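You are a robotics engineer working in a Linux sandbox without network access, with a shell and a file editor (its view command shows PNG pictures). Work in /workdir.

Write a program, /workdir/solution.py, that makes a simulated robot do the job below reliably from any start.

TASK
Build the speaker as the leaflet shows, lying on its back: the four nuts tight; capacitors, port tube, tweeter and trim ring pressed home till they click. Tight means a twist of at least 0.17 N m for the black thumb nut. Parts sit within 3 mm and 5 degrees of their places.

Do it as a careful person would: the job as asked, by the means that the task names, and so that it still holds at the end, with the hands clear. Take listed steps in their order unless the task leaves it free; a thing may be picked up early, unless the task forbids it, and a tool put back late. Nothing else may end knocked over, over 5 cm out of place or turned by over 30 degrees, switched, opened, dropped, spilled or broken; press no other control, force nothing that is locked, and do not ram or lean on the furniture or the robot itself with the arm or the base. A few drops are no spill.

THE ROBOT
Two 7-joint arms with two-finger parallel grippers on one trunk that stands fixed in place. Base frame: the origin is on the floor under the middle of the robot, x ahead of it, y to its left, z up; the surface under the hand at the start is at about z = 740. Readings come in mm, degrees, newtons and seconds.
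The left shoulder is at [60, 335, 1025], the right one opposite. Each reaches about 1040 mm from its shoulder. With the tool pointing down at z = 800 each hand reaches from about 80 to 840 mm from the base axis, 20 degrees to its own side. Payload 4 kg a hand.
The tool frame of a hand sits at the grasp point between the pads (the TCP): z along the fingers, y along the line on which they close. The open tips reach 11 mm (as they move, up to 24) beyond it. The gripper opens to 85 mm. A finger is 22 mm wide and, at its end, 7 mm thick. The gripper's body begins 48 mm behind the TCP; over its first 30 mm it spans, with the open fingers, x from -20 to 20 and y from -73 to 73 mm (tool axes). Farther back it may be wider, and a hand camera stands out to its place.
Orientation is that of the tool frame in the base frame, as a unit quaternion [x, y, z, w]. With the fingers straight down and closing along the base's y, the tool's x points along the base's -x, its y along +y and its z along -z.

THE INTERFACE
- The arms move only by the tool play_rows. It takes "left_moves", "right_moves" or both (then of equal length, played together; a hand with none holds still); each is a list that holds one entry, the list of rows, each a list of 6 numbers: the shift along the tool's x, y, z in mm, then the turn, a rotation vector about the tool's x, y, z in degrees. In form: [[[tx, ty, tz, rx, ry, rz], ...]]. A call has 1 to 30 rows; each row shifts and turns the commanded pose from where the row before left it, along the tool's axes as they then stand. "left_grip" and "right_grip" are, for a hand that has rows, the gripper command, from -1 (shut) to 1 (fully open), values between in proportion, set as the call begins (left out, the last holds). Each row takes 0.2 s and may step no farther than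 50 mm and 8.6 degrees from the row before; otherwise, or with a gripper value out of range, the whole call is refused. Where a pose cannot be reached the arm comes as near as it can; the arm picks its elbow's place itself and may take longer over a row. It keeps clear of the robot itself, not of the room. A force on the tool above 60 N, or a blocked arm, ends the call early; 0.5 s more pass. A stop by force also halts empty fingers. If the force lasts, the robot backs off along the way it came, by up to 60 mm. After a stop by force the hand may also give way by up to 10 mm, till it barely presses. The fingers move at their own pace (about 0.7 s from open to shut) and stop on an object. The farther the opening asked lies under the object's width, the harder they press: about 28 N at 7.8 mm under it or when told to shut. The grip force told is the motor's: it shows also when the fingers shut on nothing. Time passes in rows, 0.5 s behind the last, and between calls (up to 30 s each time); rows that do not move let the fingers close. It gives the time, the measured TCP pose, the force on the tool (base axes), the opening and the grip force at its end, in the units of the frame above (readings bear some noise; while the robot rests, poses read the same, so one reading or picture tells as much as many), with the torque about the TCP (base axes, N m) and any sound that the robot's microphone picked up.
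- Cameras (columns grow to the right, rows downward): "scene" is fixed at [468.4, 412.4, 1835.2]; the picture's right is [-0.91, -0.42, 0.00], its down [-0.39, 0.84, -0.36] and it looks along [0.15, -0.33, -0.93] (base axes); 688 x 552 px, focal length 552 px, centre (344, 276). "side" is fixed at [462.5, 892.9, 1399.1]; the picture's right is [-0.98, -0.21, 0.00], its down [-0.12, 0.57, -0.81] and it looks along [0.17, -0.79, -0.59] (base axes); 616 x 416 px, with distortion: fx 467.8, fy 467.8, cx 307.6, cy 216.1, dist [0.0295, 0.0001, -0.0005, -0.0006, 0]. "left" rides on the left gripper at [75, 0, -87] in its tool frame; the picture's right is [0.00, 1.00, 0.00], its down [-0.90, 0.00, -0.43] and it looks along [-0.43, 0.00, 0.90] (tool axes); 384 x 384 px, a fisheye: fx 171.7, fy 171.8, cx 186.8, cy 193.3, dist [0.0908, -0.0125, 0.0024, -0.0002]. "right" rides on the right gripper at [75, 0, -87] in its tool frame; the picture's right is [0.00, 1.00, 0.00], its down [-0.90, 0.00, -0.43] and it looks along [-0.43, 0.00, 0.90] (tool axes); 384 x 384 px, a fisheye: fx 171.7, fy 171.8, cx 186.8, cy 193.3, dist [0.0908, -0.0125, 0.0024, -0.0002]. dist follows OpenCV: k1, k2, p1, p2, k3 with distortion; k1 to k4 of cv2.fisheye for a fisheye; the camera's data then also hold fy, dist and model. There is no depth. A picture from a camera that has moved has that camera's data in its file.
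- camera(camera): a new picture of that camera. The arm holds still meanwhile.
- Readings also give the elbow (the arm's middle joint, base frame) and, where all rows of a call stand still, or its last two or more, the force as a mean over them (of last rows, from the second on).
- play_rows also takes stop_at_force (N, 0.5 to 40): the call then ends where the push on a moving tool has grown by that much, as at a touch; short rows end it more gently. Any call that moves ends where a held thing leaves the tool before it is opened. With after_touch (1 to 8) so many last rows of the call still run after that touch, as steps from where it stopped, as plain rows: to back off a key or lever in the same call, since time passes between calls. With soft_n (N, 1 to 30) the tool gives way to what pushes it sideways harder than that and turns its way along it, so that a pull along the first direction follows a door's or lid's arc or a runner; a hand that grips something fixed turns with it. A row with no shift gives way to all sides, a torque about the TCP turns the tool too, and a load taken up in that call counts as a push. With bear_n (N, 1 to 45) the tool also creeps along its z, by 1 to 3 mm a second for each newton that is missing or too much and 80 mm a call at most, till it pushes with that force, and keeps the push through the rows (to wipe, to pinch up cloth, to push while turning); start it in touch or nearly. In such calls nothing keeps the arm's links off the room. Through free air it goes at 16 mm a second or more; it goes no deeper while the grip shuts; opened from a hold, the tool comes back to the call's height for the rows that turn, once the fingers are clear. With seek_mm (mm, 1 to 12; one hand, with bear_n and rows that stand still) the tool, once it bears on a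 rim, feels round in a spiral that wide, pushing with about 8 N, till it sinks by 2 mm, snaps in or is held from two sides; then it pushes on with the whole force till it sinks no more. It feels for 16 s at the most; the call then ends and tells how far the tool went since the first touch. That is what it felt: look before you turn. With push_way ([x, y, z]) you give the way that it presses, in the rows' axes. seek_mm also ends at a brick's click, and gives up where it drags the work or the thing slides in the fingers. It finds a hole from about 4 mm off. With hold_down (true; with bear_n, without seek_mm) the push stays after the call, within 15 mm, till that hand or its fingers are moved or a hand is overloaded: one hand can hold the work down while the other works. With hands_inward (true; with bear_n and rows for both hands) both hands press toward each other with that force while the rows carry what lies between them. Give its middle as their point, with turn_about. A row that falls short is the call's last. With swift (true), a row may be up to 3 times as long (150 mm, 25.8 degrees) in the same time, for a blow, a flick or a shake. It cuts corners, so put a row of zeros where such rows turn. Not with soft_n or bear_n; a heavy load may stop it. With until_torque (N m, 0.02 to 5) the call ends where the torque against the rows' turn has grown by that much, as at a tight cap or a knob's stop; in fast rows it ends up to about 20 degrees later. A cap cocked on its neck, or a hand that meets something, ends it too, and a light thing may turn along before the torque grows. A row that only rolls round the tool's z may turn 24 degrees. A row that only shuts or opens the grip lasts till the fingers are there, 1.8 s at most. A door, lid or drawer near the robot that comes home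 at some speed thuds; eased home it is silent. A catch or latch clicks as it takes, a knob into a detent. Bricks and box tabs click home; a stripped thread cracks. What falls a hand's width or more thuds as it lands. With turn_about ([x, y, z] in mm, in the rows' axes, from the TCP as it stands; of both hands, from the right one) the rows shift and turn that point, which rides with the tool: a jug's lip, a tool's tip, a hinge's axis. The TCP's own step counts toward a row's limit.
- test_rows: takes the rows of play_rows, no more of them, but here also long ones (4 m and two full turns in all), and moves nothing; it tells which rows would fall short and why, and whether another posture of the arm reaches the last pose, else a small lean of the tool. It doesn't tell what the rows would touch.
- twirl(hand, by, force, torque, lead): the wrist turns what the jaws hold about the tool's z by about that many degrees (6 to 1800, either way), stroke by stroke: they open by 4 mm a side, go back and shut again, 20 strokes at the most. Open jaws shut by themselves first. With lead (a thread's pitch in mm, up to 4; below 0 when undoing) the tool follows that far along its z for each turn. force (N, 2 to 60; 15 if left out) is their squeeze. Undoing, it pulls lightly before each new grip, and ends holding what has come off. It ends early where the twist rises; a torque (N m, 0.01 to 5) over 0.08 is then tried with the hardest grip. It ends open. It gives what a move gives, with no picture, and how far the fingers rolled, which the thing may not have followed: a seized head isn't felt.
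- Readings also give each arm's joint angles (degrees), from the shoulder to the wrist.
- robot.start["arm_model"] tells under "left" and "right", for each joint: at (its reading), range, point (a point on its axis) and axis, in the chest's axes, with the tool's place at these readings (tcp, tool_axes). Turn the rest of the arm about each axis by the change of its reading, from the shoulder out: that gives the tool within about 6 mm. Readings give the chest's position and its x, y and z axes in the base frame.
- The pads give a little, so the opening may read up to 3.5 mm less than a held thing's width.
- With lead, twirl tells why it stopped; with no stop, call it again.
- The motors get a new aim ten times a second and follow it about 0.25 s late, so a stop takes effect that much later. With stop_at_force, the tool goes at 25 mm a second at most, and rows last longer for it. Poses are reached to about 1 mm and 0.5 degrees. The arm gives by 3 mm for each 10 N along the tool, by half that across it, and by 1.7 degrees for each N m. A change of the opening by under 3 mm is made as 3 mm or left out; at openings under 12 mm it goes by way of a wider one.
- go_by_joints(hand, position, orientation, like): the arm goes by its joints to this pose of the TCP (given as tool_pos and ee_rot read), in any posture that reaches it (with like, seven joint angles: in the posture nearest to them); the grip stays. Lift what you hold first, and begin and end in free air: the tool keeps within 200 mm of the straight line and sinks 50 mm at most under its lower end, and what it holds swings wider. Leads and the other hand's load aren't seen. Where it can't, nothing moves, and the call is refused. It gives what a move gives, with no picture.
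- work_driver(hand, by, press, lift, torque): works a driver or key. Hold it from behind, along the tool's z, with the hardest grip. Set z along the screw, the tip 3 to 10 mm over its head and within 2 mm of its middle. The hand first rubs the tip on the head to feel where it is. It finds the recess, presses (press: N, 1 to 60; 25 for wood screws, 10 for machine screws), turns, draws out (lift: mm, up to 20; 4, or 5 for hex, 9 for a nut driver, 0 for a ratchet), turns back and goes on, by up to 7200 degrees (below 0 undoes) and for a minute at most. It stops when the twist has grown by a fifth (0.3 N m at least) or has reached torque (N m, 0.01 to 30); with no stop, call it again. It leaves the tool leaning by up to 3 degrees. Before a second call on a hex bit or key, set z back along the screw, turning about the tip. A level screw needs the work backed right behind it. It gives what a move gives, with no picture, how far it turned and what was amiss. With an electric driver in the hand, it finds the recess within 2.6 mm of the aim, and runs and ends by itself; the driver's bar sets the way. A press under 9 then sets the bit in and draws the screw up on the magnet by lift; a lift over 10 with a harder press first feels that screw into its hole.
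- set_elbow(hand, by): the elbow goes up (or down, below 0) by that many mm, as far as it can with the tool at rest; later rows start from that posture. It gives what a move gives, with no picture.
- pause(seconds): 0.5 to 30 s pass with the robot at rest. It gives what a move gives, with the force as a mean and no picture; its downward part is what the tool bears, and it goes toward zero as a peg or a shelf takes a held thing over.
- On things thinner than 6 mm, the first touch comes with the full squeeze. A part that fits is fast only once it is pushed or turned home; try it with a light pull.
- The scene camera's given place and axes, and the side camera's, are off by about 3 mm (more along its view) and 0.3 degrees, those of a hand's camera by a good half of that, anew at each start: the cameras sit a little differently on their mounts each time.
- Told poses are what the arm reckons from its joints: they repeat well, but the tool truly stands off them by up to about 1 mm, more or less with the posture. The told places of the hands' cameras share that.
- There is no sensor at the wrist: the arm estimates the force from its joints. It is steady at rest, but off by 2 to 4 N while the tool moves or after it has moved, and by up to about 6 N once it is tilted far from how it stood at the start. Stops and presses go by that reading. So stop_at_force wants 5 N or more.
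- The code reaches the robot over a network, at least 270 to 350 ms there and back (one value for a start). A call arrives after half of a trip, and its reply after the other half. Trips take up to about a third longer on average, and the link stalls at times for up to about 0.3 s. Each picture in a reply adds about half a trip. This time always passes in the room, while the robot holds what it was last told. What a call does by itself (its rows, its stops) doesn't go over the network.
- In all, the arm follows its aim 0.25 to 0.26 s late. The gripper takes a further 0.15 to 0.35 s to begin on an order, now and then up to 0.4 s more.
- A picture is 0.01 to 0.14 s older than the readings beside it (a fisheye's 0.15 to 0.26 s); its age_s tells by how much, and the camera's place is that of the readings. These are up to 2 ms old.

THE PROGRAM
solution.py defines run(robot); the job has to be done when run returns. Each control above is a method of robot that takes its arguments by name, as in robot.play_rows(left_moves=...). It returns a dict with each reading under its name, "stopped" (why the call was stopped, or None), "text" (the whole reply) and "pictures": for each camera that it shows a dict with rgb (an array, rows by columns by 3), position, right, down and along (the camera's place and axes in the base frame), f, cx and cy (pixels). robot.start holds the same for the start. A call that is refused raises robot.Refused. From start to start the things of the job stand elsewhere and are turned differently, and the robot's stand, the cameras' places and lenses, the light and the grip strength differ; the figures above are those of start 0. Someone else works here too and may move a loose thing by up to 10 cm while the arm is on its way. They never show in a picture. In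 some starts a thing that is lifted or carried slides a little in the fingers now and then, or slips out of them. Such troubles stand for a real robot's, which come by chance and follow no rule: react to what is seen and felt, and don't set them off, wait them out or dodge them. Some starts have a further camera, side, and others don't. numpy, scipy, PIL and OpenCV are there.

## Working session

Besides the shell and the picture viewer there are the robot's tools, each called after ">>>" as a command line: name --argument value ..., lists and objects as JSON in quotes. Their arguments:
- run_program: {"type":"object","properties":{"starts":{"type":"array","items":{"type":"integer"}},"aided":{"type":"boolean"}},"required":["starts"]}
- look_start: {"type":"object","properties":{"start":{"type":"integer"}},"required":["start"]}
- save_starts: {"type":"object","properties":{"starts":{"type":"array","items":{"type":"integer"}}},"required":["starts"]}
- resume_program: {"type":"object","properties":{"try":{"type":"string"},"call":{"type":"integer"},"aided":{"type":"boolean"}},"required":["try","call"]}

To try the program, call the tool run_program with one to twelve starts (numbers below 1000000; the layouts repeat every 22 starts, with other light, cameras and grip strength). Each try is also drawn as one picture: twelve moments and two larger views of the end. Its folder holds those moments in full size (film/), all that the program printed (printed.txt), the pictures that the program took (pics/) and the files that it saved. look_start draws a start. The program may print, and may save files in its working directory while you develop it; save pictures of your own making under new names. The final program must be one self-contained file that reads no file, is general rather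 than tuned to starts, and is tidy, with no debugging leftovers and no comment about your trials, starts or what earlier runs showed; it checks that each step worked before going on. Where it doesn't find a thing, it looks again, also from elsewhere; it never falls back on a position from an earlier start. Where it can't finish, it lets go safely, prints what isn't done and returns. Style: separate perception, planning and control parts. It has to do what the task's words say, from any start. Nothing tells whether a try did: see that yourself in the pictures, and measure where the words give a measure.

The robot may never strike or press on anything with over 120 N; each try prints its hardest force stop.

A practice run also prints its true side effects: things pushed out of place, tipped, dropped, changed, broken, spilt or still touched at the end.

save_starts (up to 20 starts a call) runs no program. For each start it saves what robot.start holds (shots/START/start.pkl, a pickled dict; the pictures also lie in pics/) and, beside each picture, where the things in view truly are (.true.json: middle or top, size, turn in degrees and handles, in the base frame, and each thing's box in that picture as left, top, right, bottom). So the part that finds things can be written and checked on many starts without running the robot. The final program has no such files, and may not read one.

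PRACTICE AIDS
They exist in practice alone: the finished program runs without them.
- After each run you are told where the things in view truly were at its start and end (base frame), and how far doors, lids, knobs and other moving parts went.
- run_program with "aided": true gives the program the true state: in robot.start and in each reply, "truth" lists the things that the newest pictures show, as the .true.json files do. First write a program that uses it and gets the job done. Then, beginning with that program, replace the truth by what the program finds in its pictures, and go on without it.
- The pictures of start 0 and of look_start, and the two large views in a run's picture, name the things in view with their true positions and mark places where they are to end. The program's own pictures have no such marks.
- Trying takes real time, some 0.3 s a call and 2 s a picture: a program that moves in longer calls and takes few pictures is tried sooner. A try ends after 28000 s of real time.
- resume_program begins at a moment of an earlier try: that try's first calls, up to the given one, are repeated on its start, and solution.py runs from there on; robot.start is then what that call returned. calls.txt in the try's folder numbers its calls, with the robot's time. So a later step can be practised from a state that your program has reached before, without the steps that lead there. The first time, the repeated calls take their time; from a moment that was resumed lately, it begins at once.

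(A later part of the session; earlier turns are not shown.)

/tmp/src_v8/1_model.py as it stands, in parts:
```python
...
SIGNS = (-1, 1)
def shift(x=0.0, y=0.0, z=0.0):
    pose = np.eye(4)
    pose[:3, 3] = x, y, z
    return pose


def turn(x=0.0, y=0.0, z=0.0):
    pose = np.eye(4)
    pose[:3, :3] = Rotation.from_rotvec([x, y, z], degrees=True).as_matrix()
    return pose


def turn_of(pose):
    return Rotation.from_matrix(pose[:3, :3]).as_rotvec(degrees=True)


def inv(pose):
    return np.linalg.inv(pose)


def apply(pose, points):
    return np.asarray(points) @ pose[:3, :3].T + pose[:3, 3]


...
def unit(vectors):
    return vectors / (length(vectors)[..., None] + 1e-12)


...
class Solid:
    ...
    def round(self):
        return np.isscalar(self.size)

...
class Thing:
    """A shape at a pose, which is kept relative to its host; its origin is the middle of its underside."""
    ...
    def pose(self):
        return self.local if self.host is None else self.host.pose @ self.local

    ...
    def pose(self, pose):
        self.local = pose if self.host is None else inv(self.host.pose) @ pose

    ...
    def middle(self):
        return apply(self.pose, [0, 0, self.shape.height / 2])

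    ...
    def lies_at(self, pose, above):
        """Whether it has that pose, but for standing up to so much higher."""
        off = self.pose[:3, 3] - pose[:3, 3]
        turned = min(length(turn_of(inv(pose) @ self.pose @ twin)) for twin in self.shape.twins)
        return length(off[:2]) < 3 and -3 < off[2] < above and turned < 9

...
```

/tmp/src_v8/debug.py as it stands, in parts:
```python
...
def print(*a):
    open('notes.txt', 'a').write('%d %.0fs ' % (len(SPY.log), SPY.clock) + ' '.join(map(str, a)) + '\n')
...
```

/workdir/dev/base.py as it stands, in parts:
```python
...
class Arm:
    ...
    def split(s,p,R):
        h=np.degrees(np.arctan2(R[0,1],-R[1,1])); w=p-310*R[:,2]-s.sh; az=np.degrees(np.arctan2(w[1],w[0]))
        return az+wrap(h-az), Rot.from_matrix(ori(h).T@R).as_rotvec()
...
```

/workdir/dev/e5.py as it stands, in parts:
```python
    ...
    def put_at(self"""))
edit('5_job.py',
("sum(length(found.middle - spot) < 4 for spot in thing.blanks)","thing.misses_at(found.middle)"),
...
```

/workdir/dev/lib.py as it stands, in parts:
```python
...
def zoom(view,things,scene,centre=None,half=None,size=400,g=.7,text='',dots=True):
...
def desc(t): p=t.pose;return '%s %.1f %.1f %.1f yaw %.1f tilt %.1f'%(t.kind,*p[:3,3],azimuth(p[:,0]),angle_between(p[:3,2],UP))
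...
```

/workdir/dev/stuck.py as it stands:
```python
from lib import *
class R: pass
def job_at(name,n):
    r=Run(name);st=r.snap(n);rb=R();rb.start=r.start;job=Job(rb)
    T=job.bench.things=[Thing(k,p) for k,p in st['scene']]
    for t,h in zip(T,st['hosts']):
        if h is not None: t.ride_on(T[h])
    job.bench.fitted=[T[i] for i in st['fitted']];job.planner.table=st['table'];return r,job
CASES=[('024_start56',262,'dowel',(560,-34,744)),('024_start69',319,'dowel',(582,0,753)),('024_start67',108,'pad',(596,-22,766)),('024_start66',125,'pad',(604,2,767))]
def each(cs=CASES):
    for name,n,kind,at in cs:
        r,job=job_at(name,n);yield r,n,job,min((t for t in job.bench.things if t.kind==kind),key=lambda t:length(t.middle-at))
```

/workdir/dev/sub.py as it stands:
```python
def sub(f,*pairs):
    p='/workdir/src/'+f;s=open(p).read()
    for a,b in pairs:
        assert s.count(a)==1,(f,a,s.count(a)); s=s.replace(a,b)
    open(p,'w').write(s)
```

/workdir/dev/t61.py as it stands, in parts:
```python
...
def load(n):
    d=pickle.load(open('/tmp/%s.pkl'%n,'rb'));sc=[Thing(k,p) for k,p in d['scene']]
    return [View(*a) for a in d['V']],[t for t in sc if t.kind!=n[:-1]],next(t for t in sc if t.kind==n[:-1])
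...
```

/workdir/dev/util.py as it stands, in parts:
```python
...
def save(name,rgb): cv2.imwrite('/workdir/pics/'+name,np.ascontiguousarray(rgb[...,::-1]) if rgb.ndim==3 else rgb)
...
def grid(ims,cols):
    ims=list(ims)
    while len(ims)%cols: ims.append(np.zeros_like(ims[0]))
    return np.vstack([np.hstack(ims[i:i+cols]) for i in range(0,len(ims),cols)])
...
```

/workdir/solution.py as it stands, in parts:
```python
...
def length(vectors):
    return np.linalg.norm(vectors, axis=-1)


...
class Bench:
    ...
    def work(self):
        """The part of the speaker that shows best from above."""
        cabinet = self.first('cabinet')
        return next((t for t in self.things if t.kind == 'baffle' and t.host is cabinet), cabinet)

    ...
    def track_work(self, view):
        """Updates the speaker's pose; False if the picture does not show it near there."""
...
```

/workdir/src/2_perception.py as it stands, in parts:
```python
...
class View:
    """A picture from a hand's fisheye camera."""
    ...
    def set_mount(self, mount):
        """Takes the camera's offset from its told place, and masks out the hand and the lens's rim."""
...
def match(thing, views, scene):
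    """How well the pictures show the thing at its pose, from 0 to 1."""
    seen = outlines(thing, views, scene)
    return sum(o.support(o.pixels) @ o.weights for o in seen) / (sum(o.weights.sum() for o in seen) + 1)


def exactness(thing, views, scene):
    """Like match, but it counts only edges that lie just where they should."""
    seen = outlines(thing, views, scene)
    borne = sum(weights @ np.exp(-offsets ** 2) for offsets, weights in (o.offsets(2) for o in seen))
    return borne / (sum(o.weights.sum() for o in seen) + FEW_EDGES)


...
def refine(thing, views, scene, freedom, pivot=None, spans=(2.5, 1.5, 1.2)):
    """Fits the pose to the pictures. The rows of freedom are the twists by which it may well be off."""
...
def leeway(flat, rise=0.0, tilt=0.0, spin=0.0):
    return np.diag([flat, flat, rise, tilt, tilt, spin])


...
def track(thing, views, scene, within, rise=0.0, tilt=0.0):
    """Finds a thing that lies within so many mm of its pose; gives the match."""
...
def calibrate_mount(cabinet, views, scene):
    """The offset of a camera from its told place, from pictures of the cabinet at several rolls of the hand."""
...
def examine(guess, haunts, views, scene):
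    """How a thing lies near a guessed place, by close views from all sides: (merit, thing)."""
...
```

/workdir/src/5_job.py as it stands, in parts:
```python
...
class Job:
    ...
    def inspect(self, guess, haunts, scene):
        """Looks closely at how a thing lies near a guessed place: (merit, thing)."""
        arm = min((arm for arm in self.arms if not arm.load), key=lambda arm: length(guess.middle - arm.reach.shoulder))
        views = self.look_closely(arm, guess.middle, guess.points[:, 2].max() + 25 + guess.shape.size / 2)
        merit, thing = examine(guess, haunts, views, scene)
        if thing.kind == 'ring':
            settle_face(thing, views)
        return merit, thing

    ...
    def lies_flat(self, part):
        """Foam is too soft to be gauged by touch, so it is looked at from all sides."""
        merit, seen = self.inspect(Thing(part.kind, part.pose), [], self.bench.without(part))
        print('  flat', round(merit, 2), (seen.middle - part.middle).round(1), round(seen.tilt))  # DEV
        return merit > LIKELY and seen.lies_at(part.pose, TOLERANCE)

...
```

View /workdir/pics/end_scene.png

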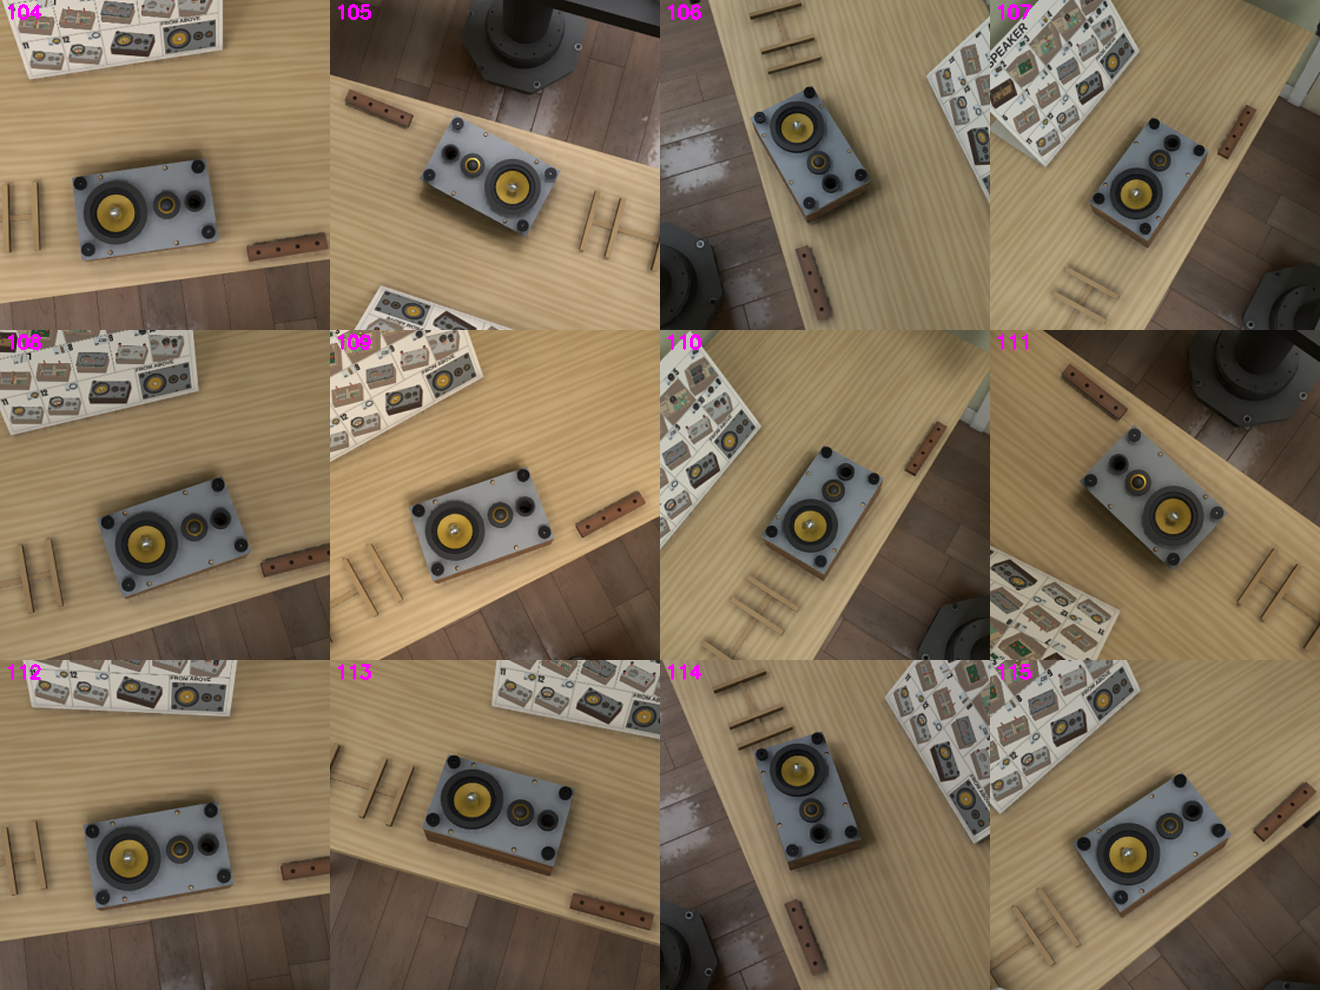

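View /workdir/pics/recov.png

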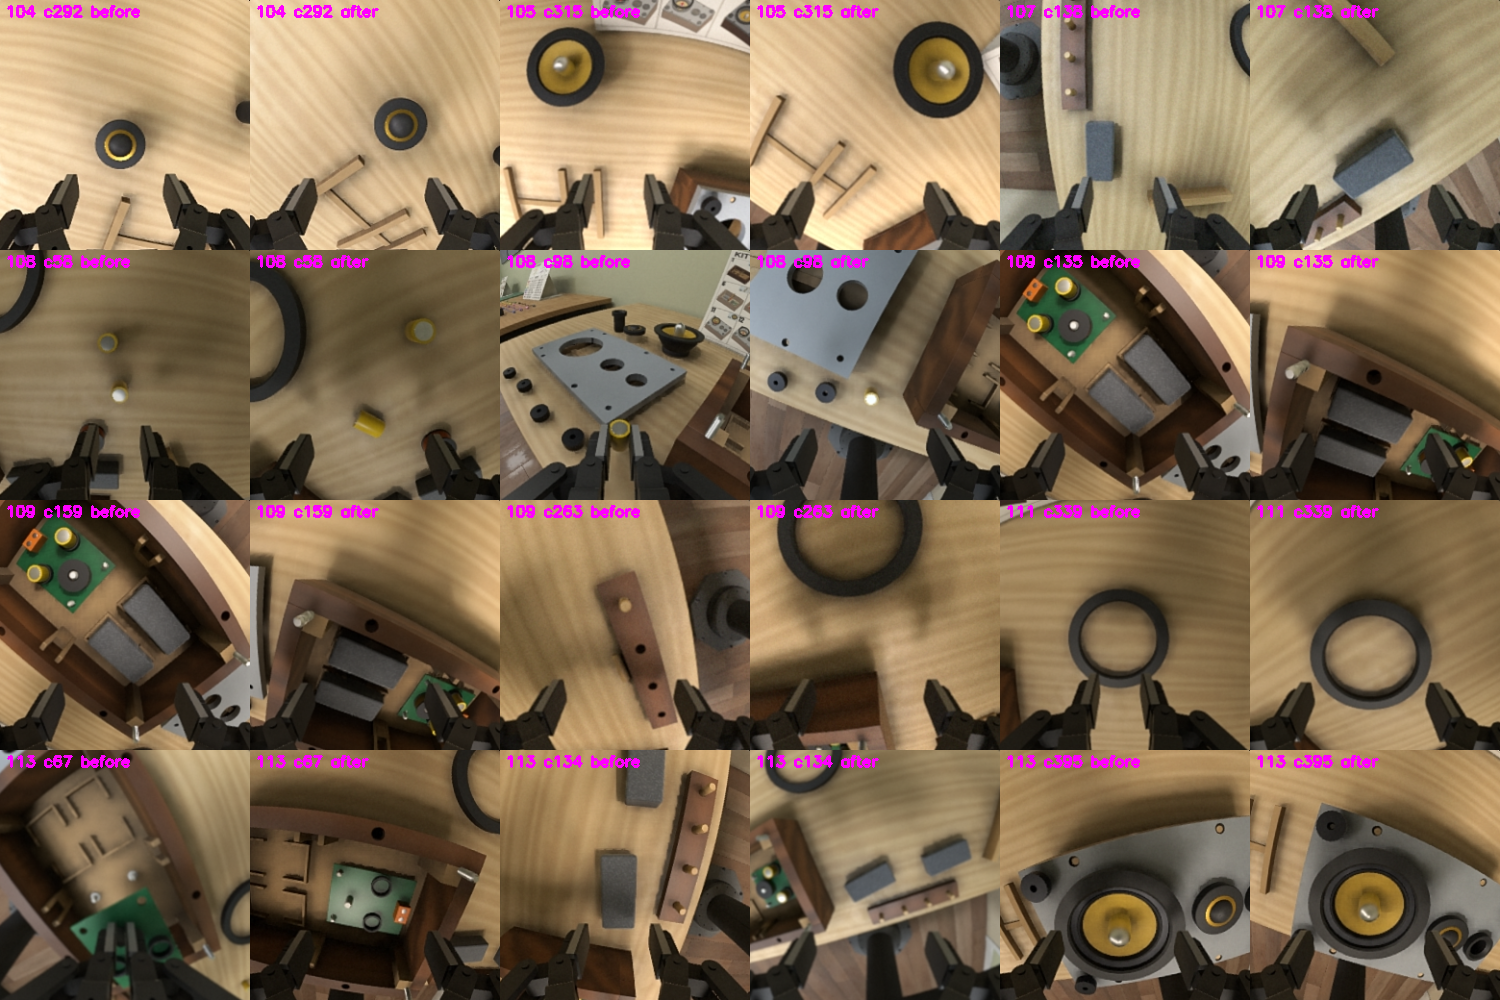

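```bash
cd /workdir/dev; export OMP_NUM_THREADS=1; cat > t66.py <<'EOF'
from lib import *
import json
def views(s,ks):
    P=[p for p in sorted(glob.glob('/workdir/runs/028_start%d/pics/*.png'%s)) if '/000_' not in p];V=[]
    for k in ks:
        j=json.load(open(P[k-1][:-3]+'json'));j['rgb']=cv2.imread(P[k-1])[...,::-1]
        C=np.eye(4);C[:3]=np.transpose([j[q] for q in ('right','down','along','position')])
        M=np.eye(4);M[:3]=np.transpose([[0,1,0],unit(np.array([-.9,0,-.43])),unit(np.array([-.43,0,.9])),[75,0,-87]])
        V.append(View(j,C@inv(M),85,np.eye(4)))
    return V
ims=[]
for ks in (range(39,43),range(70,74)):
    V=views(109,ks);cab=Thing('cabinet',shift(638,38,740)@turn(z=-98));calibrate_mount(cab,V,[])
    pads=[Thing('pad',cab.pose@shift(-55,27*s,9)) for s in SIGNS];sc=[cab]+pads
    for p in pads:
        refine(p,V,sc,leeway(3,3,5,5),spans=(5,4,2.5,1.5,1.2));L=inv(cab.pose)@p.pose
        print(ks,'cab %.2f'%match(cab,V,[]),'pad',p.middle.round(1),'local',L[:3,3].round(1),'turn',turn_of(L).round(1),'ex %.2f'%exactness(p,V,sc))
    ims+=[zoom(v,[],[],apply(cab.pose,[-30,0,25]),85,330) for v in V]
save('a.png',grid(ims,4))
EOF
python t66.py
```

```text
range(39, 43) cab 0.67 pad [617.6  96.6 761.4] local [-55.3 -26.8   8.9] turn [ 0.8  0.8 -0.7] ex 0.59
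range(39, 43) cab 0.67 pad [670.6  90.1 760.8] local [-55.4  27.1   8.3] turn [ 3.  -0.4  0. ] ex 0.56
range(70, 74) cab 0.67 pad [615.6  96.8 761.4] local [-55.3 -28.6   8.9] turn [ 0.9  0.6 -1. ] ex 0.60
range(70, 74) cab 0.67 pad [670.2  89.8 761. ] local [-55.4  26.7   8.5] turn [ 2.  -0.  -0.1] ex 0.57
```

View /workdir/pics/a.png

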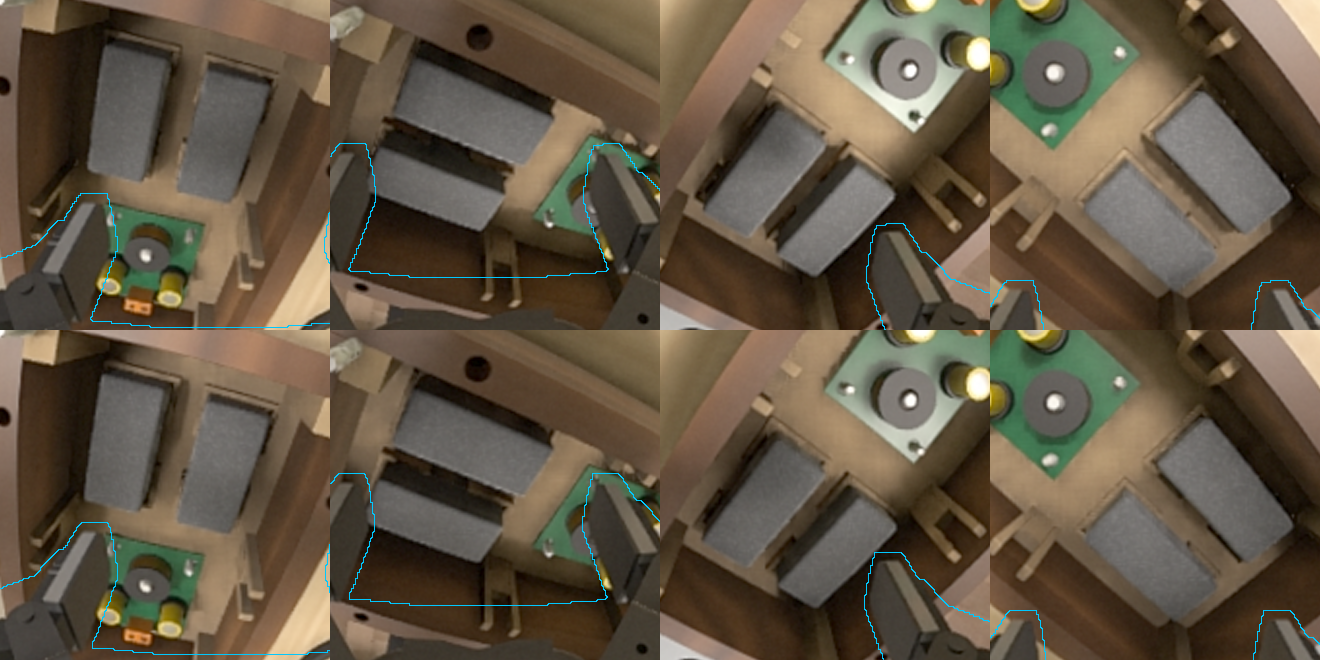

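```bash
cd /workdir/dev; export OMP_NUM_THREADS=1; sed -n '1,10p' t66.py > t67.py; cat >> t67.py <<'EOF'
V0=views(109,range(11,15));print([v.eye.round() for v in V0])
for name,ks0 in (('left',range(7,11)),('right',range(11,15))):
    V0=views(109,ks0);cab=Thing('cabinet',shift(638,37,740)@turn(z=-98));M=calibrate_mount(cab,V0,[]);globals()[name]=M
P=[p for p in sorted(glob.glob('/workdir/runs/028_start109/pics/*.png')) if '/000_' not in p]
for ks in (range(39,43),range(50,54),range(70,74)):
    V=views(109,ks);side=P[ks[0]-1].split('_')[-1][:-4]
    for v in V: v.set_mount(globals()[side])
    track(cab,V,[],4)
    pads=[Thing('pad',cab.pose@shift(-55,27*s,9)) for s in SIGNS];sc=[cab,pads[0]]
    m,t=examine(Thing('pad',pads[1].pose),[],V,sc);L=inv(cab.pose)@t.pose
    print(ks,side,'%.2f'%m,t.rest,L[:3,3].round(1),turn_of(L).round(1),t.lies_at(pads[1].pose,2.5),flush=True)
EOF
time python t67.py
```

```text
[array([640., -36., 973.]), array([712.,  29., 973.]), array([659., 110., 974.]), array([570.,  73., 974.])]
  examine 0.84 [670.  90. 762.] t0 | 0.84 [670.  90. 762.] t0 | 0.90 [671.  90. 761.] t4 |
range(39, 43) left 0.84 0 [-55.5  25.9   9. ] [ 0.  0. -0.] True
  examine 0.85 [670.  90. 762.] t0 | 0.85 [670.  90. 762.] t0 | 0.89 [671.  90. 761.] t3 |
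range(50, 54) left 0.85 0 [-55.3  26.    9. ] [  -0.   -0. -180.] True
  examine 0.89 [670.  90. 762.] t0 | 0.89 [670.  90. 762.] t0 | 0.92 [670.  90. 761.] t1 |
range(70, 74) left 0.89 0 [-55.4  26.1   9. ] [ 0.   0.  -0.1] True
real	1m55.546s
user	1m48.288s
sys	0m0.610s
```

```bash
cd /workdir/dev; export OMP_NUM_THREADS=1; sed -n '1,14p' t67.py > t68.py; cat >> t68.py <<'EOF'
for k in (36,37,38,39,40,41,42,50,68,69,70):
    V=views(109,[k]);side=P[k-1].split('_')[-1][:-4];V[0].set_mount(globals()[side]);cab.pose=shift(638,37,740)@turn(z=-98)
    q=track(cab,V,[],6,0.6,0.1);print(k,side,'%.2f'%q,desc(cab),'seat',apply(cab.pose,[-55,27,21.5]).round(1))
EOF
python t68.py
```

```text
[array([640., -36., 973.]), array([712.,  29., 973.]), array([659., 110., 974.]), array([570.,  73., 974.])]
36 right 0.77 cabinet 641.4 36.9 740.1 yaw -97.4 tilt 0.0 seat [675.3  88.  761.6]
37 right 0.58 cabinet 637.8 36.6 739.5 yaw -97.5 tilt 0.0 seat [671.8  87.6 761. ]
38 right 0.67 cabinet 638.2 36.8 740.1 yaw -97.5 tilt 0.1 seat [672.1  87.8 761.5]
39 left 0.67 cabinet 636.9 38.6 740.1 yaw -97.5 tilt 0.1 seat [671.   89.6 761.7]
40 left 0.58 cabinet 637.0 38.2 739.8 yaw -97.5 tilt 0.1 seat [671.   89.1 761.4]
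41 left 0.71 cabinet 636.9 38.5 740.4 yaw -97.6 tilt 0.1 seat [670.9  89.4 761.9]
42 left 0.74 cabinet 637.3 38.8 740.2 yaw -97.5 tilt 0.1 seat [671.3  89.7 761.7]
50 left 0.66 cabinet 637.0 38.6 740.2 yaw -97.6 tilt 0.1 seat [671.   89.6 761.7]
68 left 0.72 cabinet 636.8 39.1 740.3 yaw -97.5 tilt 0.1 seat [670.8  90.  761.9]
69 right 0.74 cabinet 638.1 36.7 740.3 yaw -97.5 tilt 0.1 seat [672.1  87.7 761.7]
70 left 0.65 cabinet 637.0 38.5 740.6 yaw -97.6 tilt 0.1 seat [671.   89.4 762.1]
```

```bash
cd /workdir/dev; export OMP_NUM_THREADS=1; python - <<'EOF'
from sub import sub
sub('5_job.py',("""        merit, thing = examine(guess, haunts, views, scene)
""","""        if guess.kind == 'pad' and length(guess.middle - self.bench.work.middle) < 100:
            self.bench.track_work(views[0])  # The two hands' cameras differ, so its seat is gauged with the same one.
        merit, thing = examine(guess, haunts, views, scene)
"""))
EOF
sed -n '1,14p' t67.py > t69.py; cat >> t69.py <<'EOF'
from stuck import job_at
r,job=job_at('025_start75',67);del r
V=views(109,range(39,43))
for v in V: v.set_mount(left)
job.look_closely=lambda *a:V
cab.pose=shift(639.2,35.6,740)@turn(z=-97.5)
pads=[Thing('pad',shift(-55,27*s,9),cab) for s in SIGNS];job.bench.things=[cab]+pads
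print(job.lies_flat(pads[1]),desc(cab))
EOF
python t69.py; ./build.sh final; cd ..; diff solution.py /tmp/solution_028.py; cp solution.py /tmp/solution_029.py
```

```text
[array([640., -36., 973.]), array([712.,  29., 973.]), array([659., 110., 974.]), array([570.,  73., 974.])]
  examine 0.84 [670.  90. 762.] t0 | 0.84 [670.  90. 762.] t0 | 0.90 [671.  90. 761.] t3 |
  flat 0.84 [-0.9  0.6 -0.2] 0
True cabinet 636.9 38.6 740.1 yaw -97.5 tilt 0.1
1760,1761d1759
<         if guess.kind == 'pad' and length(guess.middle - self.bench.work.middle) < 100:
<             self.bench.track_work(views[0])  # The two hands' cameras differ, so its seat is gauged with the same one.
```

>>> run_program --starts '[116,117,118,119,120,121,122,123,124,125]'

```text
start 116: the program ran to its end; ended at 1502 s after 336 calls; force stops 0; side effects: none; picture: runs/029_start116/film.png
truly, at the start (base frame, mm): speaker cabinet middle [645.0, 45.0, 787.0], turned -103.0 degrees; crossover board middle [667.0, -169.0, 750.0], turned -94.0 degrees; copper coil middle [648.0, -288.0, 748.0], turned -103.0 degrees; damping pad middle [595.0, -160.0, 752.0], turned -87.0 degrees; damping pad middle [595.0, -270.0, 752.0], turned -92.0 degrees; cross brace middle [649.0, -412.0, 755.0], turned -106.0 degrees; dowel middle [544.0, -201.0, 759.0], turned -90.0 degrees; dowel middle [544.0, -241.0, 759.0], turned -90.0 degrees; dowel middle [544.0, -281.0, 759.0], turned -90.0 degrees; dowel middle [544.0, -321.0, 759.0], turned -90.0 degrees; speaker baffle middle [641.0, 346.0, 760.0], turned -91.0 degrees; woofer middle [821.0, 184.0, 773.0], turned -88.0 degrees; yellow capacitor middle [769.0, -335.0, 752.0], turned -98.0 degrees; yellow capacitor middle [667.0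, -334.0, 752.0], turned -82.0 degrees; black thumb nut middle [523.0, 470.0, 747.0], turned -91.0 degrees; black thumb nut middle [525.0, 377.0, 747.0], turned -88.0 degrees
truly, at the end (base frame, mm): speaker cabinet middle [644.0, 48.0, 787.0], turned -104.0 degrees; crossover board middle [628.0, -10.0, 763.0], turned -105.0 degrees; copper coil middle [634.0, 11.0, 764.0], turned -43.0 degrees; damping pad middle [630.0, 107.0, 761.0], turned -104.0 degrees; damping pad middle [682.0, 93.0, 761.0], turned 76.0 degrees; cross brace middle [642.0, 45.0, 795.0], turned -104.0 degrees; dowel middle [732.0, 103.0, 810.0], turned -58.0 degrees; dowel middle [591.0, 137.0, 810.0], turned -88.0 degrees; dowel middle [702.0, -18.0, 810.0], turned -73.0 degrees; speaker baffle middle [644.0, 48.0, 821.0], turned -104.0 degrees; woofer middle [658.0, 101.0, 815.0], turned -102.0 degrees; yellow capacitor middle [605.0, -13.0, 768.0], turned -67.0 degrees; yellow capacitor middle [648.0, -24.0, 768.0], turned -7.0 degrees; black thumb nut middle [731.0, 143.0, 834.0], turned -89.0 degrees; black thumb nut middle [609.0, 172.0, 834.0], turned -76.0 degrees; black thumb nut middle [556.0, -47.0, 834.0], turned -43.0 degrees
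The speaker is built.

start 117: the program ran to its end; ended at 1516 s after 330 calls; force stops 0; side effects: none; picture: runs/029_start117/film.png
truly, at the start (base frame, mm): speaker cabinet middle [636.0, 54.0, 787.0], turned -97.0 degrees; crossover board middle [697.0, -155.0, 750.0], turned -83.0 degrees; copper coil middle [685.0, -263.0, 748.0], turned -105.0 degrees; damping pad middle [610.0, -161.0, 752.0], turned -65.0 degrees; damping pad middle [610.0, -280.0, 752.0], turned -84.0 degrees; cross brace middle [588.0, -399.0, 755.0], turned -117.0 degrees; dowel middle [542.0, -185.0, 759.0], turned -93.0 degrees; dowel middle [539.0, -225.0, 759.0], turned -93.0 degrees; dowel middle [537.0, -265.0, 759.0], turned -93.0 degrees; dowel middle [535.0, -305.0, 759.0], turned -93.0 degrees; speaker baffle middle [649.0, 380.0, 760.0], turned -89.0 degrees; woofer middle [864.0, 215.0, 773.0], turned -92.0 degrees; yellow capacitor middle [738.0, -261.0, 752.0], turned -104.0 degrees; yellow capacitor middle [742.0, -366.0, 752.0], turned -63.0 degrees; black thumb nut middle [539.0, 462.0, 747.0], turned -88.0 degrees; black thumb nut middle [530.0, 396.0, 747.0], turned -90.0 degrees
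truly, at the end (base frame, mm): speaker cabinet middle [636.0, 55.0, 787.0], turned -97.0 degrees; crossover board middle [631.0, -5.0, 763.0], turned -96.0 degrees; copper coil middle [633.0, 16.0, 764.0], turned -35.0 degrees; damping pad middle [615.0, 113.0, 761.0], turned -96.0 degrees; damping pad middle [670.0, 106.0, 761.0], turned 83.0 degrees; cross brace middle [636.0, 52.0, 795.0], turned -96.0 degrees; dowel middle [717.0, 121.0, 810.0], turned -51.0 degrees; dowel middle [573.0, 138.0, 810.0], turned -52.0 degrees; dowel middle [702.0, -3.0, 810.0], turned -141.0 degrees; dowel middle [559.0, 14.0, 810.0], turned -70.0 degrees; speaker baffle middle [636.0, 55.0, 821.0], turned -96.0 degrees; woofer middle [642.0, 110.0, 815.0], turned -99.0 degrees; yellow capacitor middle [652.0, -15.0, 768.0], turned -64.0 degrees; black thumb nut middle [712.0, 160.0, 834.0], turned -83.0 degrees; black thumb nut middle [587.0, 174.0, 834.0], turned -83.0 degrees; black thumb nut middle [561.0, -50.0, 834.0], turned -95.0 degrees
The speaker is built.

start 118: the program ran to its end; ended at 1530 s after 329 calls; force stops 0; side effects: none; picture: runs/029_start118/film.png
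truly, at the start (base frame, mm): speaker cabinet middle [622.0, 26.0, 787.0], turned -90.0 degrees; crossover board middle [671.0, -178.0, 750.0], turned -90.0 degrees; copper coil middle [675.0, -256.0, 748.0], turned -104.0 degrees; damping pad middle [595.0, -160.0, 752.0], turned -87.0 degrees; damping pad middle [608.0, -308.0, 752.0], turned -79.0 degrees; cross brace middle [586.0, -388.0, 755.0], turned -79.0 degrees; dowel middle [542.0, -144.0, 759.0], turned -94.0 degrees; dowel middle [539.0, -184.0, 759.0], turned -94.0 degrees; dowel middle [536.0, -224.0, 759.0], turned -94.0 degrees; dowel middle [534.0, -264.0, 759.0], turned -94.0 degrees; speaker baffle middle [646.0, 344.0, 760.0], turned -88.0 degrees; woofer middle [844.0, 206.0, 773.0], turned -76.0 degrees; yellow capacitor middle [655.0, -298.0, 752.0], turned -86.0 degrees; yellow capacitor middle [724.0, -269.0, 752.0], turned -102.0 degrees; black thumb nut middle [528.0, 447.0, 747.0], turned -102.0 degrees; black thumb nut middle [530.0, 386.0, 747.0], turned -98.0 degrees
truly, at the end (base frame, mm): speaker cabinet middle [622.0, 30.0, 787.0], turned -91.0 degrees; crossover board middle [622.0, -30.0, 763.0], turned -90.0 degrees; copper coil middle [622.0, -8.0, 764.0], turned -28.0 degrees; damping pad middle [595.0, 84.0, 761.0], turned -90.0 degrees; damping pad middle [649.0, 85.0, 761.0], turned 89.0 degrees; cross brace middle [621.0, 27.0, 795.0], turned -91.0 degrees; dowel middle [695.0, 104.0, 810.0], turned -15.0 degrees; dowel middle [550.0, 106.0, 810.0], turned -46.0 degrees; dowel middle [693.0, -20.0, 810.0], turned -46.0 degrees; dowel middle [549.0, -19.0, 810.0], turned -135.0 degrees; speaker baffle middle [621.0, 30.0, 821.0], turned -91.0 degrees; woofer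 middle [623.0, 85.0, 815.0], turned -92.0 degrees; yellow capacitor middle [600.0, -38.0, 768.0], turned -87.0 degrees; yellow capacitor middle [644.0, -38.0, 768.0], turned -57.0 degrees; black thumb nut middle [686.0, 142.0, 834.0], turned -108.0 degrees; black thumb nut middle [560.0, 144.0, 834.0], turned -75.0 degrees
The speaker is built.

start 119: the program ran to its end; ended at 1702 s after 393 calls; force stops 0; side effects: none; picture: runs/029_start119/film.png
truly, at the start (base frame, mm): speaker cabinet middle [658.0, 47.0, 787.0], turned -84.0 degrees; crossover board middle [667.0, -157.0, 750.0], turned -92.0 degrees; copper coil middle [678.0, -269.0, 748.0], turned -104.0 degrees; damping pad middle [593.0, -144.0, 752.0], turned -85.0 degrees; damping pad middle [612.0, -289.0, 752.0], turned -87.0 degrees; cross brace middle [582.0, -409.0, 755.0], turned -71.0 degrees; dowel middle [535.0, -235.0, 759.0], turned -92.0 degrees; dowel middle [533.0, -275.0, 759.0], turned -92.0 degrees; speaker baffle middle [660.0, 349.0, 760.0], turned -86.0 degrees; woofer middle [841.0, 237.0, 773.0], turned -99.0 degrees; yellow capacitor middle [767.0, -253.0, 752.0], turned -114.0 degrees; yellow capacitor middle [703.0, -333.0, 752.0], turned -117.0 degrees; black thumb nut middle [542.0, 432.0, 747.0], turned -90.0 degrees; black thumb nut middle [536.0, 380.0, 747.0], turned -86.0 degrees; black thumb nut middle [531.0, 327.0, 747.0], turned -91.0 degrees; black thumb nut middle [523.0, 193.0, 747.0], turned -83.0 degrees
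truly, at the end (base frame, mm): speaker cabinet middle [635.0, 37.0, 787.0], turned -84.0 degrees; crossover board middle [643.0, -22.0, 763.0], turned -83.0 degrees; copper coil middle [641.0, 0.0, 764.0], turned -22.0 degrees; damping pad middle [603.0, 89.0, 761.0], turned -84.0 degrees; damping pad middle [656.0, 95.0, 761.0], turned -84.0 degrees; cross brace middle [635.0, 34.0, 795.0], turned -84.0 degrees; dowel middle [699.0, 119.0, 810.0], turned -39.0 degrees; dowel middle [712.0, -5.0, 810.0], turned -39.0 degrees; speaker baffle middle [634.0, 37.0, 821.0], turned -84.0 degrees; woofer middle [628.0, 91.0, 815.0], turned -123.0 degrees; yellow capacitor middle [666.0, -27.0, 768.0], turned 89.0 degrees; yellow capacitor middle [622.0, -33.0, 768.0], turned -95.0 degrees; black thumb nut middle [686.0, 156.0, 834.0], turned -86.0 degrees; black thumb nut middle [560.0, 143.0, 834.0], turned -83.0 degrees; black thumb nut middle [584.0, -82.0, 834.0], turned -98.0 degrees; black thumb nut middle [709.0, -68.0, 834.0], turned -163.0 degrees
The speaker is built.

start 120: the program ran to its end; ended at 1633 s after 362 calls; force stops 0; side effects: none; picture: runs/029_start120/film.png
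truly, at the start (base frame, mm): speaker cabinet middle [659.0, 39.0, 787.0], turned -96.0 degrees; crossover board middle [718.0, -167.0, 750.0], turned -100.0 degrees; copper coil middle [663.0, -314.0, 748.0], turned -105.0 degrees; damping pad middle [611.0, -163.0, 752.0], turned -85.0 degrees; damping pad middle [589.0, -297.0, 752.0], turned -95.0 degrees; cross brace middle [676.0, -407.0, 755.0], turned -80.0 degrees; dowel middle [536.0, -148.0, 759.0], turned -94.0 degrees; dowel middle [533.0, -188.0, 759.0], turned -94.0 degrees; dowel middle [531.0, -228.0, 759.0], turned -94.0 degrees; dowel middle [529.0, -268.0, 759.0], turned -94.0 degrees; speaker baffle middle [653.0, 362.0, 760.0], turned -87.0 degrees; woofer middle [859.0, 212.0, 773.0], turned -72.0 degrees; yellow capacitor middle [720.0, -281.0, 752.0], turned -116.0 degrees; yellow capacitor middle [683.0, -359.0, 752.0], turned -72.0 degrees; black thumb nut middle [529.0, 464.0, 747.0], turned -72.0 degrees; black thumb nut middle [522.0, 380.0, 747.0], turned -94.0 degrees
truly, at the end (base frame, mm): speaker cabinet middle [658.0, 38.0, 787.0], turned -97.0 degrees; crossover board middle [652.0, -21.0, 763.0], turned -95.0 degrees; copper coil middle [655.0, 0.0, 764.0], turned -33.0 degrees; damping pad middle [638.0, 97.0, 761.0], turned -97.0 degrees; damping pad middle [691.0, 89.0, 761.0], turned -97.0 degrees; cross brace middle [657.0, 35.0, 795.0], turned -97.0 degrees; dowel middle [739.0, 104.0, 810.0], turned -52.0 degrees; dowel middle [595.0, 121.0, 810.0], turned -52.0 degrees; dowel middle [724.0, -20.0, 810.0], turned -49.0 degrees; dowel middle [580.0, -3.0, 810.0], turned -83.0 degrees; speaker baffle middle [657.0, 38.0, 821.0], turned -97.0 degrees; woofer middle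 [664.0, 93.0, 815.0], turned -79.0 degrees; yellow capacitor middle [673.0, -31.0, 768.0], turned -78.0 degrees; yellow capacitor middle [629.0, -27.0, 768.0], turned -4.0 degrees; black thumb nut middle [734.0, 143.0, 834.0], turned -82.0 degrees; black thumb nut middle [609.0, 158.0, 834.0], turned -60.0 degrees
The speaker is built.

start 121: the program ran to its end; ended at 1567 s after 349 calls; force stops 0; side effects: none; picture: runs/029_start121/film.png
truly, at the start (base frame, mm): speaker cabinet middle [606.0, 53.0, 787.0], turned -93.0 degrees; crossover board middle [687.0, -149.0, 750.0], turned -95.0 degrees; copper coil middle [664.0, -289.0, 748.0], turned -64.0 degrees; damping pad middle [592.0, -172.0, 752.0], turned -88.0 degrees; damping pad middle [595.0, -270.0, 752.0], turned -92.0 degrees; cross brace middle [595.0, -407.0, 755.0], turned -104.0 degrees; dowel middle [536.0, -177.0, 759.0], turned -94.0 degrees; dowel middle [533.0, -217.0, 759.0], turned -94.0 degrees; dowel middle [530.0, -257.0, 759.0], turned -94.0 degrees; dowel middle [528.0, -296.0, 759.0], turned -94.0 degrees; speaker baffle middle [656.0, 345.0, 760.0], turned -90.0 degrees; woofer middle [868.0, 207.0, 773.0], turned -69.0 degrees; yellow capacitor middle [709.0, -312.0, 752.0], turned -86.0 degrees; yellow capacitor middle [756.0, -255.0, 752.0], turned -92.0 degrees; black thumb nut middle [527.0, 486.0, 747.0], turned -110.0 degrees; black thumb nut middle [527.0, 377.0, 747.0], turned -104.0 degrees
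truly, at the end (base frame, mm): speaker cabinet middle [615.0, 58.0, 787.0], turned -94.0 degrees; crossover board middle [610.0, -2.0, 763.0], turned -93.0 degrees; copper coil middle [612.0, 19.0, 764.0], turned 37.0 degrees; damping pad middle [592.0, 114.0, 761.0], turned -94.0 degrees; damping pad middle [646.0, 110.0, 761.0], turned -95.0 degrees; cross brace middle [615.0, 55.0, 795.0], turned -94.0 degrees; dowel middle [692.0, 128.0, 810.0], turned -49.0 degrees; dowel middle [684.0, 3.0, 810.0], turned -58.0 degrees; speaker baffle middle [616.0, 58.0, 821.0], turned -94.0 degrees; woofer middle [620.0, 113.0, 815.0], turned -104.0 degrees; yellow capacitor middle [588.0, -9.0, 768.0], turned -59.0 degrees; yellow capacitor middle [632.0, -11.0, 768.0], turned -51.0 degrees; black thumb nut middle [685.0, 166.0, 834.0], turned -125.0 degrees; black thumb nut middle [560.0, 175.0, 834.0], turned -92.0 degrees; black thumb nut middle [544.0, -51.0, 834.0], turned -59.0 degrees; black thumb nut middle [670.0, -59.0, 834.0], turned 10.0 degrees
The speaker is built.

start 122: the program ran to its end; ended at 1784 s after 426 calls; force stops 0; side effects: none; picture: runs/029_start122/film.png
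truly, at the start (base frame, mm): speaker cabinet middle [655.0, 55.0, 787.0], turned -88.0 degrees; crossover board middle [677.0, -167.0, 750.0], turned -76.0 degrees; copper coil middle [660.0, -315.0, 748.0], turned -116.0 degrees; damping pad middle [593.0, -141.0, 752.0], turned -88.0 degrees; damping pad middle [601.0, -299.0, 752.0], turned -80.0 degrees; cross brace middle [622.0, -414.0, 755.0], turned -97.0 degrees; dowel middle [540.0, -124.0, 759.0], turned -95.0 degrees; dowel middle [537.0, -164.0, 759.0], turned -95.0 degrees; dowel middle [533.0, -204.0, 759.0], turned -95.0 degrees; dowel middle [530.0, -243.0, 759.0], turned -95.0 degrees; speaker baffle middle [648.0, 400.0, 760.0], turned -94.0 degrees; woofer middle [827.0, 156.0, 773.0], turned -88.0 degrees; yellow capacitor middle [750.0, -250.0, 752.0], turned -103.0 degrees; yellow capacitor middle [692.0, -360.0, 752.0], turned -100.0 degrees; black thumb nut middle [529.0, 429.0, 747.0], turned -104.0 degrees; black thumb nut middle [526.0, 383.0, 747.0], turned -90.0 degrees
truly, at the end (base frame, mm): speaker cabinet middle [637.0, 48.0, 787.0], turned -88.0 degrees; crossover board middle [640.0, -12.0, 763.0], turned -87.0 degrees; copper coil middle [639.0, 9.0, 764.0], turned -38.0 degrees; damping pad middle [608.0, 102.0, 761.0], turned -88.0 degrees; damping pad middle [662.0, 103.0, 761.0], turned 92.0 degrees; cross brace middle [637.0, 45.0, 795.0], turned -88.0 degrees; dowel middle [707.0, 125.0, 810.0], turned -43.0 degrees; dowel middle [562.0, 121.0, 810.0], turned -43.0 degrees; dowel middle [711.0, 0.0, 810.0], turned -43.0 degrees; dowel middle [566.0, -4.0, 810.0], turned -163.0 degrees; speaker baffle middle [636.0, 47.0, 821.0], turned -88.0 degrees; woofer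 middle [634.0, 102.0, 815.0], turned -101.0 degrees; yellow capacitor middle [663.0, -18.0, 768.0], turned 49.0 degrees; yellow capacitor middle [619.0, -21.0, 768.0], turned -51.0 degrees; black thumb nut middle [696.0, 163.0, 834.0], turned -118.0 degrees; black thumb nut middle [570.0, 159.0, 834.0], turned -30.0 degrees
The speaker is built.

start 123: the program ran to its end; ended at 1592 s after 355 calls; force stops 0; side effects: none; picture: runs/029_start123/film.png
truly, at the start (base frame, mm): speaker cabinet middle [615.0, 44.0, 787.0], turned -103.0 degrees; crossover board middle [729.0, -192.0, 750.0], turned -92.0 degrees; copper coil middle [658.0, -297.0, 748.0], turned -113.0 degrees; damping pad middle [628.0, -175.0, 752.0], turned -90.0 degrees; damping pad middle [595.0, -277.0, 752.0], turned -88.0 degrees; cross brace middle [660.0, -403.0, 755.0], turned -94.0 degrees; dowel middle [529.0, -158.0, 759.0], turned -83.0 degrees; dowel middle [534.0, -197.0, 759.0], turned -83.0 degrees; dowel middle [539.0, -237.0, 759.0], turned -83.0 degrees; dowel middle [543.0, -277.0, 759.0], turned -83.0 degrees; speaker baffle middle [642.0, 352.0, 760.0], turned -94.0 degrees; woofer middle [805.0, 207.0, 773.0], turned -96.0 degrees; yellow capacitor middle [783.0, -322.0, 752.0], turned -59.0 degrees; yellow capacitor middle [793.0, -284.0, 752.0], turned -96.0 degrees; black thumb nut middle [526.0, 440.0, 747.0], turned -90.0 degrees; black thumb nut middle [525.0, 386.0, 747.0], turned -90.0 degrees
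truly, at the end (base frame, mm): speaker cabinet middle [620.0, 50.0, 787.0], turned -105.0 degrees; crossover board middle [605.0, -9.0, 763.0], turned -104.0 degrees; damping pad middle [608.0, 110.0, 765.0], turned -105.0 degrees; damping pad middle [660.0, 96.0, 761.0], turned 75.0 degrees; cross brace middle [619.0, 47.0, 795.0], turned -105.0 degrees; dowel middle [709.0, 104.0, 810.0], turned -59.0 degrees; dowel middle [569.0, 141.0, 810.0], turned -48.0 degrees; dowel middle [678.0, -17.0, 810.0], turned -30.0 degrees; speaker baffle middle [621.0, 50.0, 821.0], turned -104.0 degrees; woofer middle [635.0, 103.0, 815.0], turned -96.0 degrees; yellow capacitor middle [582.0, -11.0, 768.0], turned -72.0 degrees; yellow capacitor middle [624.0, -22.0, 768.0], turned 175.0 degrees; black thumb nut middle [709.0, 143.0, 834.0], turned -74.0 degrees; black thumb nut middle [587.0, 175.0, 834.0], turned -120.0 degrees; black thumb nut middle [530.0, -44.0, 834.0], turned -106.0 degrees; black thumb nut middle [652.0, -75.0, 834.0], turned -30.0 degrees
The speaker is built.

start 124: the program ran to its end; ended at 1828 s after 421 calls; force stops 0; side effects: none; picture: runs/029_start124/film.png
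truly, at the start (base frame, mm): speaker cabinet middle [644.0, 65.0, 787.0], turned -83.0 degrees; crossover board middle [684.0, -160.0, 750.0], turned -76.0 degrees; copper coil middle [669.0, -296.0, 748.0], turned -69.0 degrees; damping pad middle [596.0, -156.0, 752.0], turned -91.0 degrees; damping pad middle [594.0, -268.0, 752.0], turned -87.0 degrees; cross brace middle [591.0, -357.0, 755.0], turned -107.0 degrees; dowel middle [530.0, -195.0, 759.0], turned -90.0 degrees; dowel middle [530.0, -235.0, 759.0], turned -90.0 degrees; dowel middle [530.0, -275.0, 759.0], turned -90.0 degrees; speaker baffle middle [650.0, 354.0, 760.0], turned -88.0 degrees; woofer middle [827.0, 225.0, 773.0], turned -117.0 degrees; yellow capacitor middle [762.0, -285.0, 752.0], turned -104.0 degrees; yellow capacitor middle [712.0, -395.0, 752.0], turned -91.0 degrees; black thumb nut middle [522.0, 427.0, 747.0], turned -103.0 degrees; black thumb nut middle [524.0, 371.0, 747.0], turned -86.0 degrees; black thumb nut middle [536.0, 318.0, 747.0], turned -98.0 degrees
truly, at the end (base frame, mm): speaker cabinet middle [623.0, 55.0, 787.0], turned -82.0 degrees; crossover board middle [632.0, -4.0, 763.0], turned -81.0 degrees; copper coil middle [629.0, 17.0, 764.0], turned 15.0 degrees; damping pad middle [589.0, 107.0, 761.0], turned -82.0 degrees; damping pad middle [643.0, 113.0, 761.0], turned -83.0 degrees; cross brace middle [624.0, 52.0, 795.0], turned -83.0 degrees; dowel middle [685.0, 138.0, 810.0], turned -38.0 degrees; dowel middle [541.0, 120.0, 810.0], turned -37.0 degrees; dowel middle [701.0, 15.0, 810.0], turned -37.0 degrees; dowel middle [558.0, -4.0, 810.0], turned -62.0 degrees; speaker baffle middle [622.0, 54.0, 821.0], turned -82.0 degrees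; woofer middle [615.0, 109.0, 815.0], turned -124.0 degrees; yellow capacitor middle [655.0, -9.0, 768.0], turned -79.0 degrees; yellow capacitor middle [612.0, -15.0, 768.0], turned -53.0 degrees; black thumb nut middle [671.0, 175.0, 834.0], turned -106.0 degrees; black thumb nut middle [546.0, 159.0, 834.0], turned -85.0 degrees
The speaker is built.

start 125: the program ran to its end; ended at 1684 s after 388 calls; force stops 0; side effects: none; picture: runs/029_start125/film.png
truly, at the start (base frame, mm): speaker cabinet middle [642.0, 60.0, 787.0], turned -86.0 degrees; crossover board middle [687.0, -143.0, 750.0], turned -94.0 degrees; copper coil middle [656.0, -310.0, 748.0], turned -95.0 degrees; damping pad middle [603.0, -173.0, 752.0], turned -94.0 degrees; damping pad middle [594.0, -300.0, 752.0], turned -96.0 degrees; cross brace middle [632.0, -402.0, 755.0], turned -61.0 degrees; dowel middle [538.0, -128.0, 759.0], turned -96.0 degrees; dowel middle [533.0, -168.0, 759.0], turned -96.0 degrees; dowel middle [529.0, -207.0, 759.0], turned -96.0 degrees; dowel middle [524.0, -247.0, 759.0], turned -96.0 degrees; speaker baffle middle [641.0, 360.0, 760.0], turned -89.0 degrees; woofer middle [848.0, 249.0, 773.0], turned -101.0 degrees; yellow capacitor middle [679.0, -248.0, 752.0], turned -105.0 degrees; yellow capacitor middle [748.0, -344.0, 752.0], turned -83.0 degrees; black thumb nut middle [524.0, 472.0, 747.0], turned -77.0 degrees; black thumb nut middle [528.0, 400.0, 747.0], turned -85.0 degrees
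truly, at the end (base frame, mm): speaker cabinet middle [627.0, 60.0, 787.0], turned -85.0 degrees; crossover board middle [634.0, 0.0, 763.0], turned -84.0 degrees; copper coil middle [632.0, 22.0, 764.0], turned -10.0 degrees; damping pad middle [595.0, 113.0, 761.0], turned -85.0 degrees; damping pad middle [649.0, 116.0, 761.0], turned -85.0 degrees; cross brace middle [628.0, 57.0, 795.0], turned -85.0 degrees; dowel middle [693.0, 141.0, 810.0], turned -66.0 degrees; dowel middle [704.0, 16.0, 810.0], turned -40.0 degrees; speaker baffle middle [627.0, 60.0, 821.0], turned -85.0 degrees; woofer middle [622.0, 115.0, 815.0], turned -126.0 degrees; yellow capacitor middle [656.0, -6.0, 768.0], turned -100.0 degrees; yellow capacitor middle [613.0, -10.0, 768.0], turned -47.0 degrees; black thumb nut middle [681.0, 178.0, 834.0], turned -71.0 degrees; black thumb nut middle [555.0, 167.0, 834.0], turned -94.0 degrees; black thumb nut middle [574.0, -58.0, 834.0], turned -96.0 degrees; black thumb nut middle [700.0, -47.0, 834.0], turned 17.0 degrees
The speaker is built.
```

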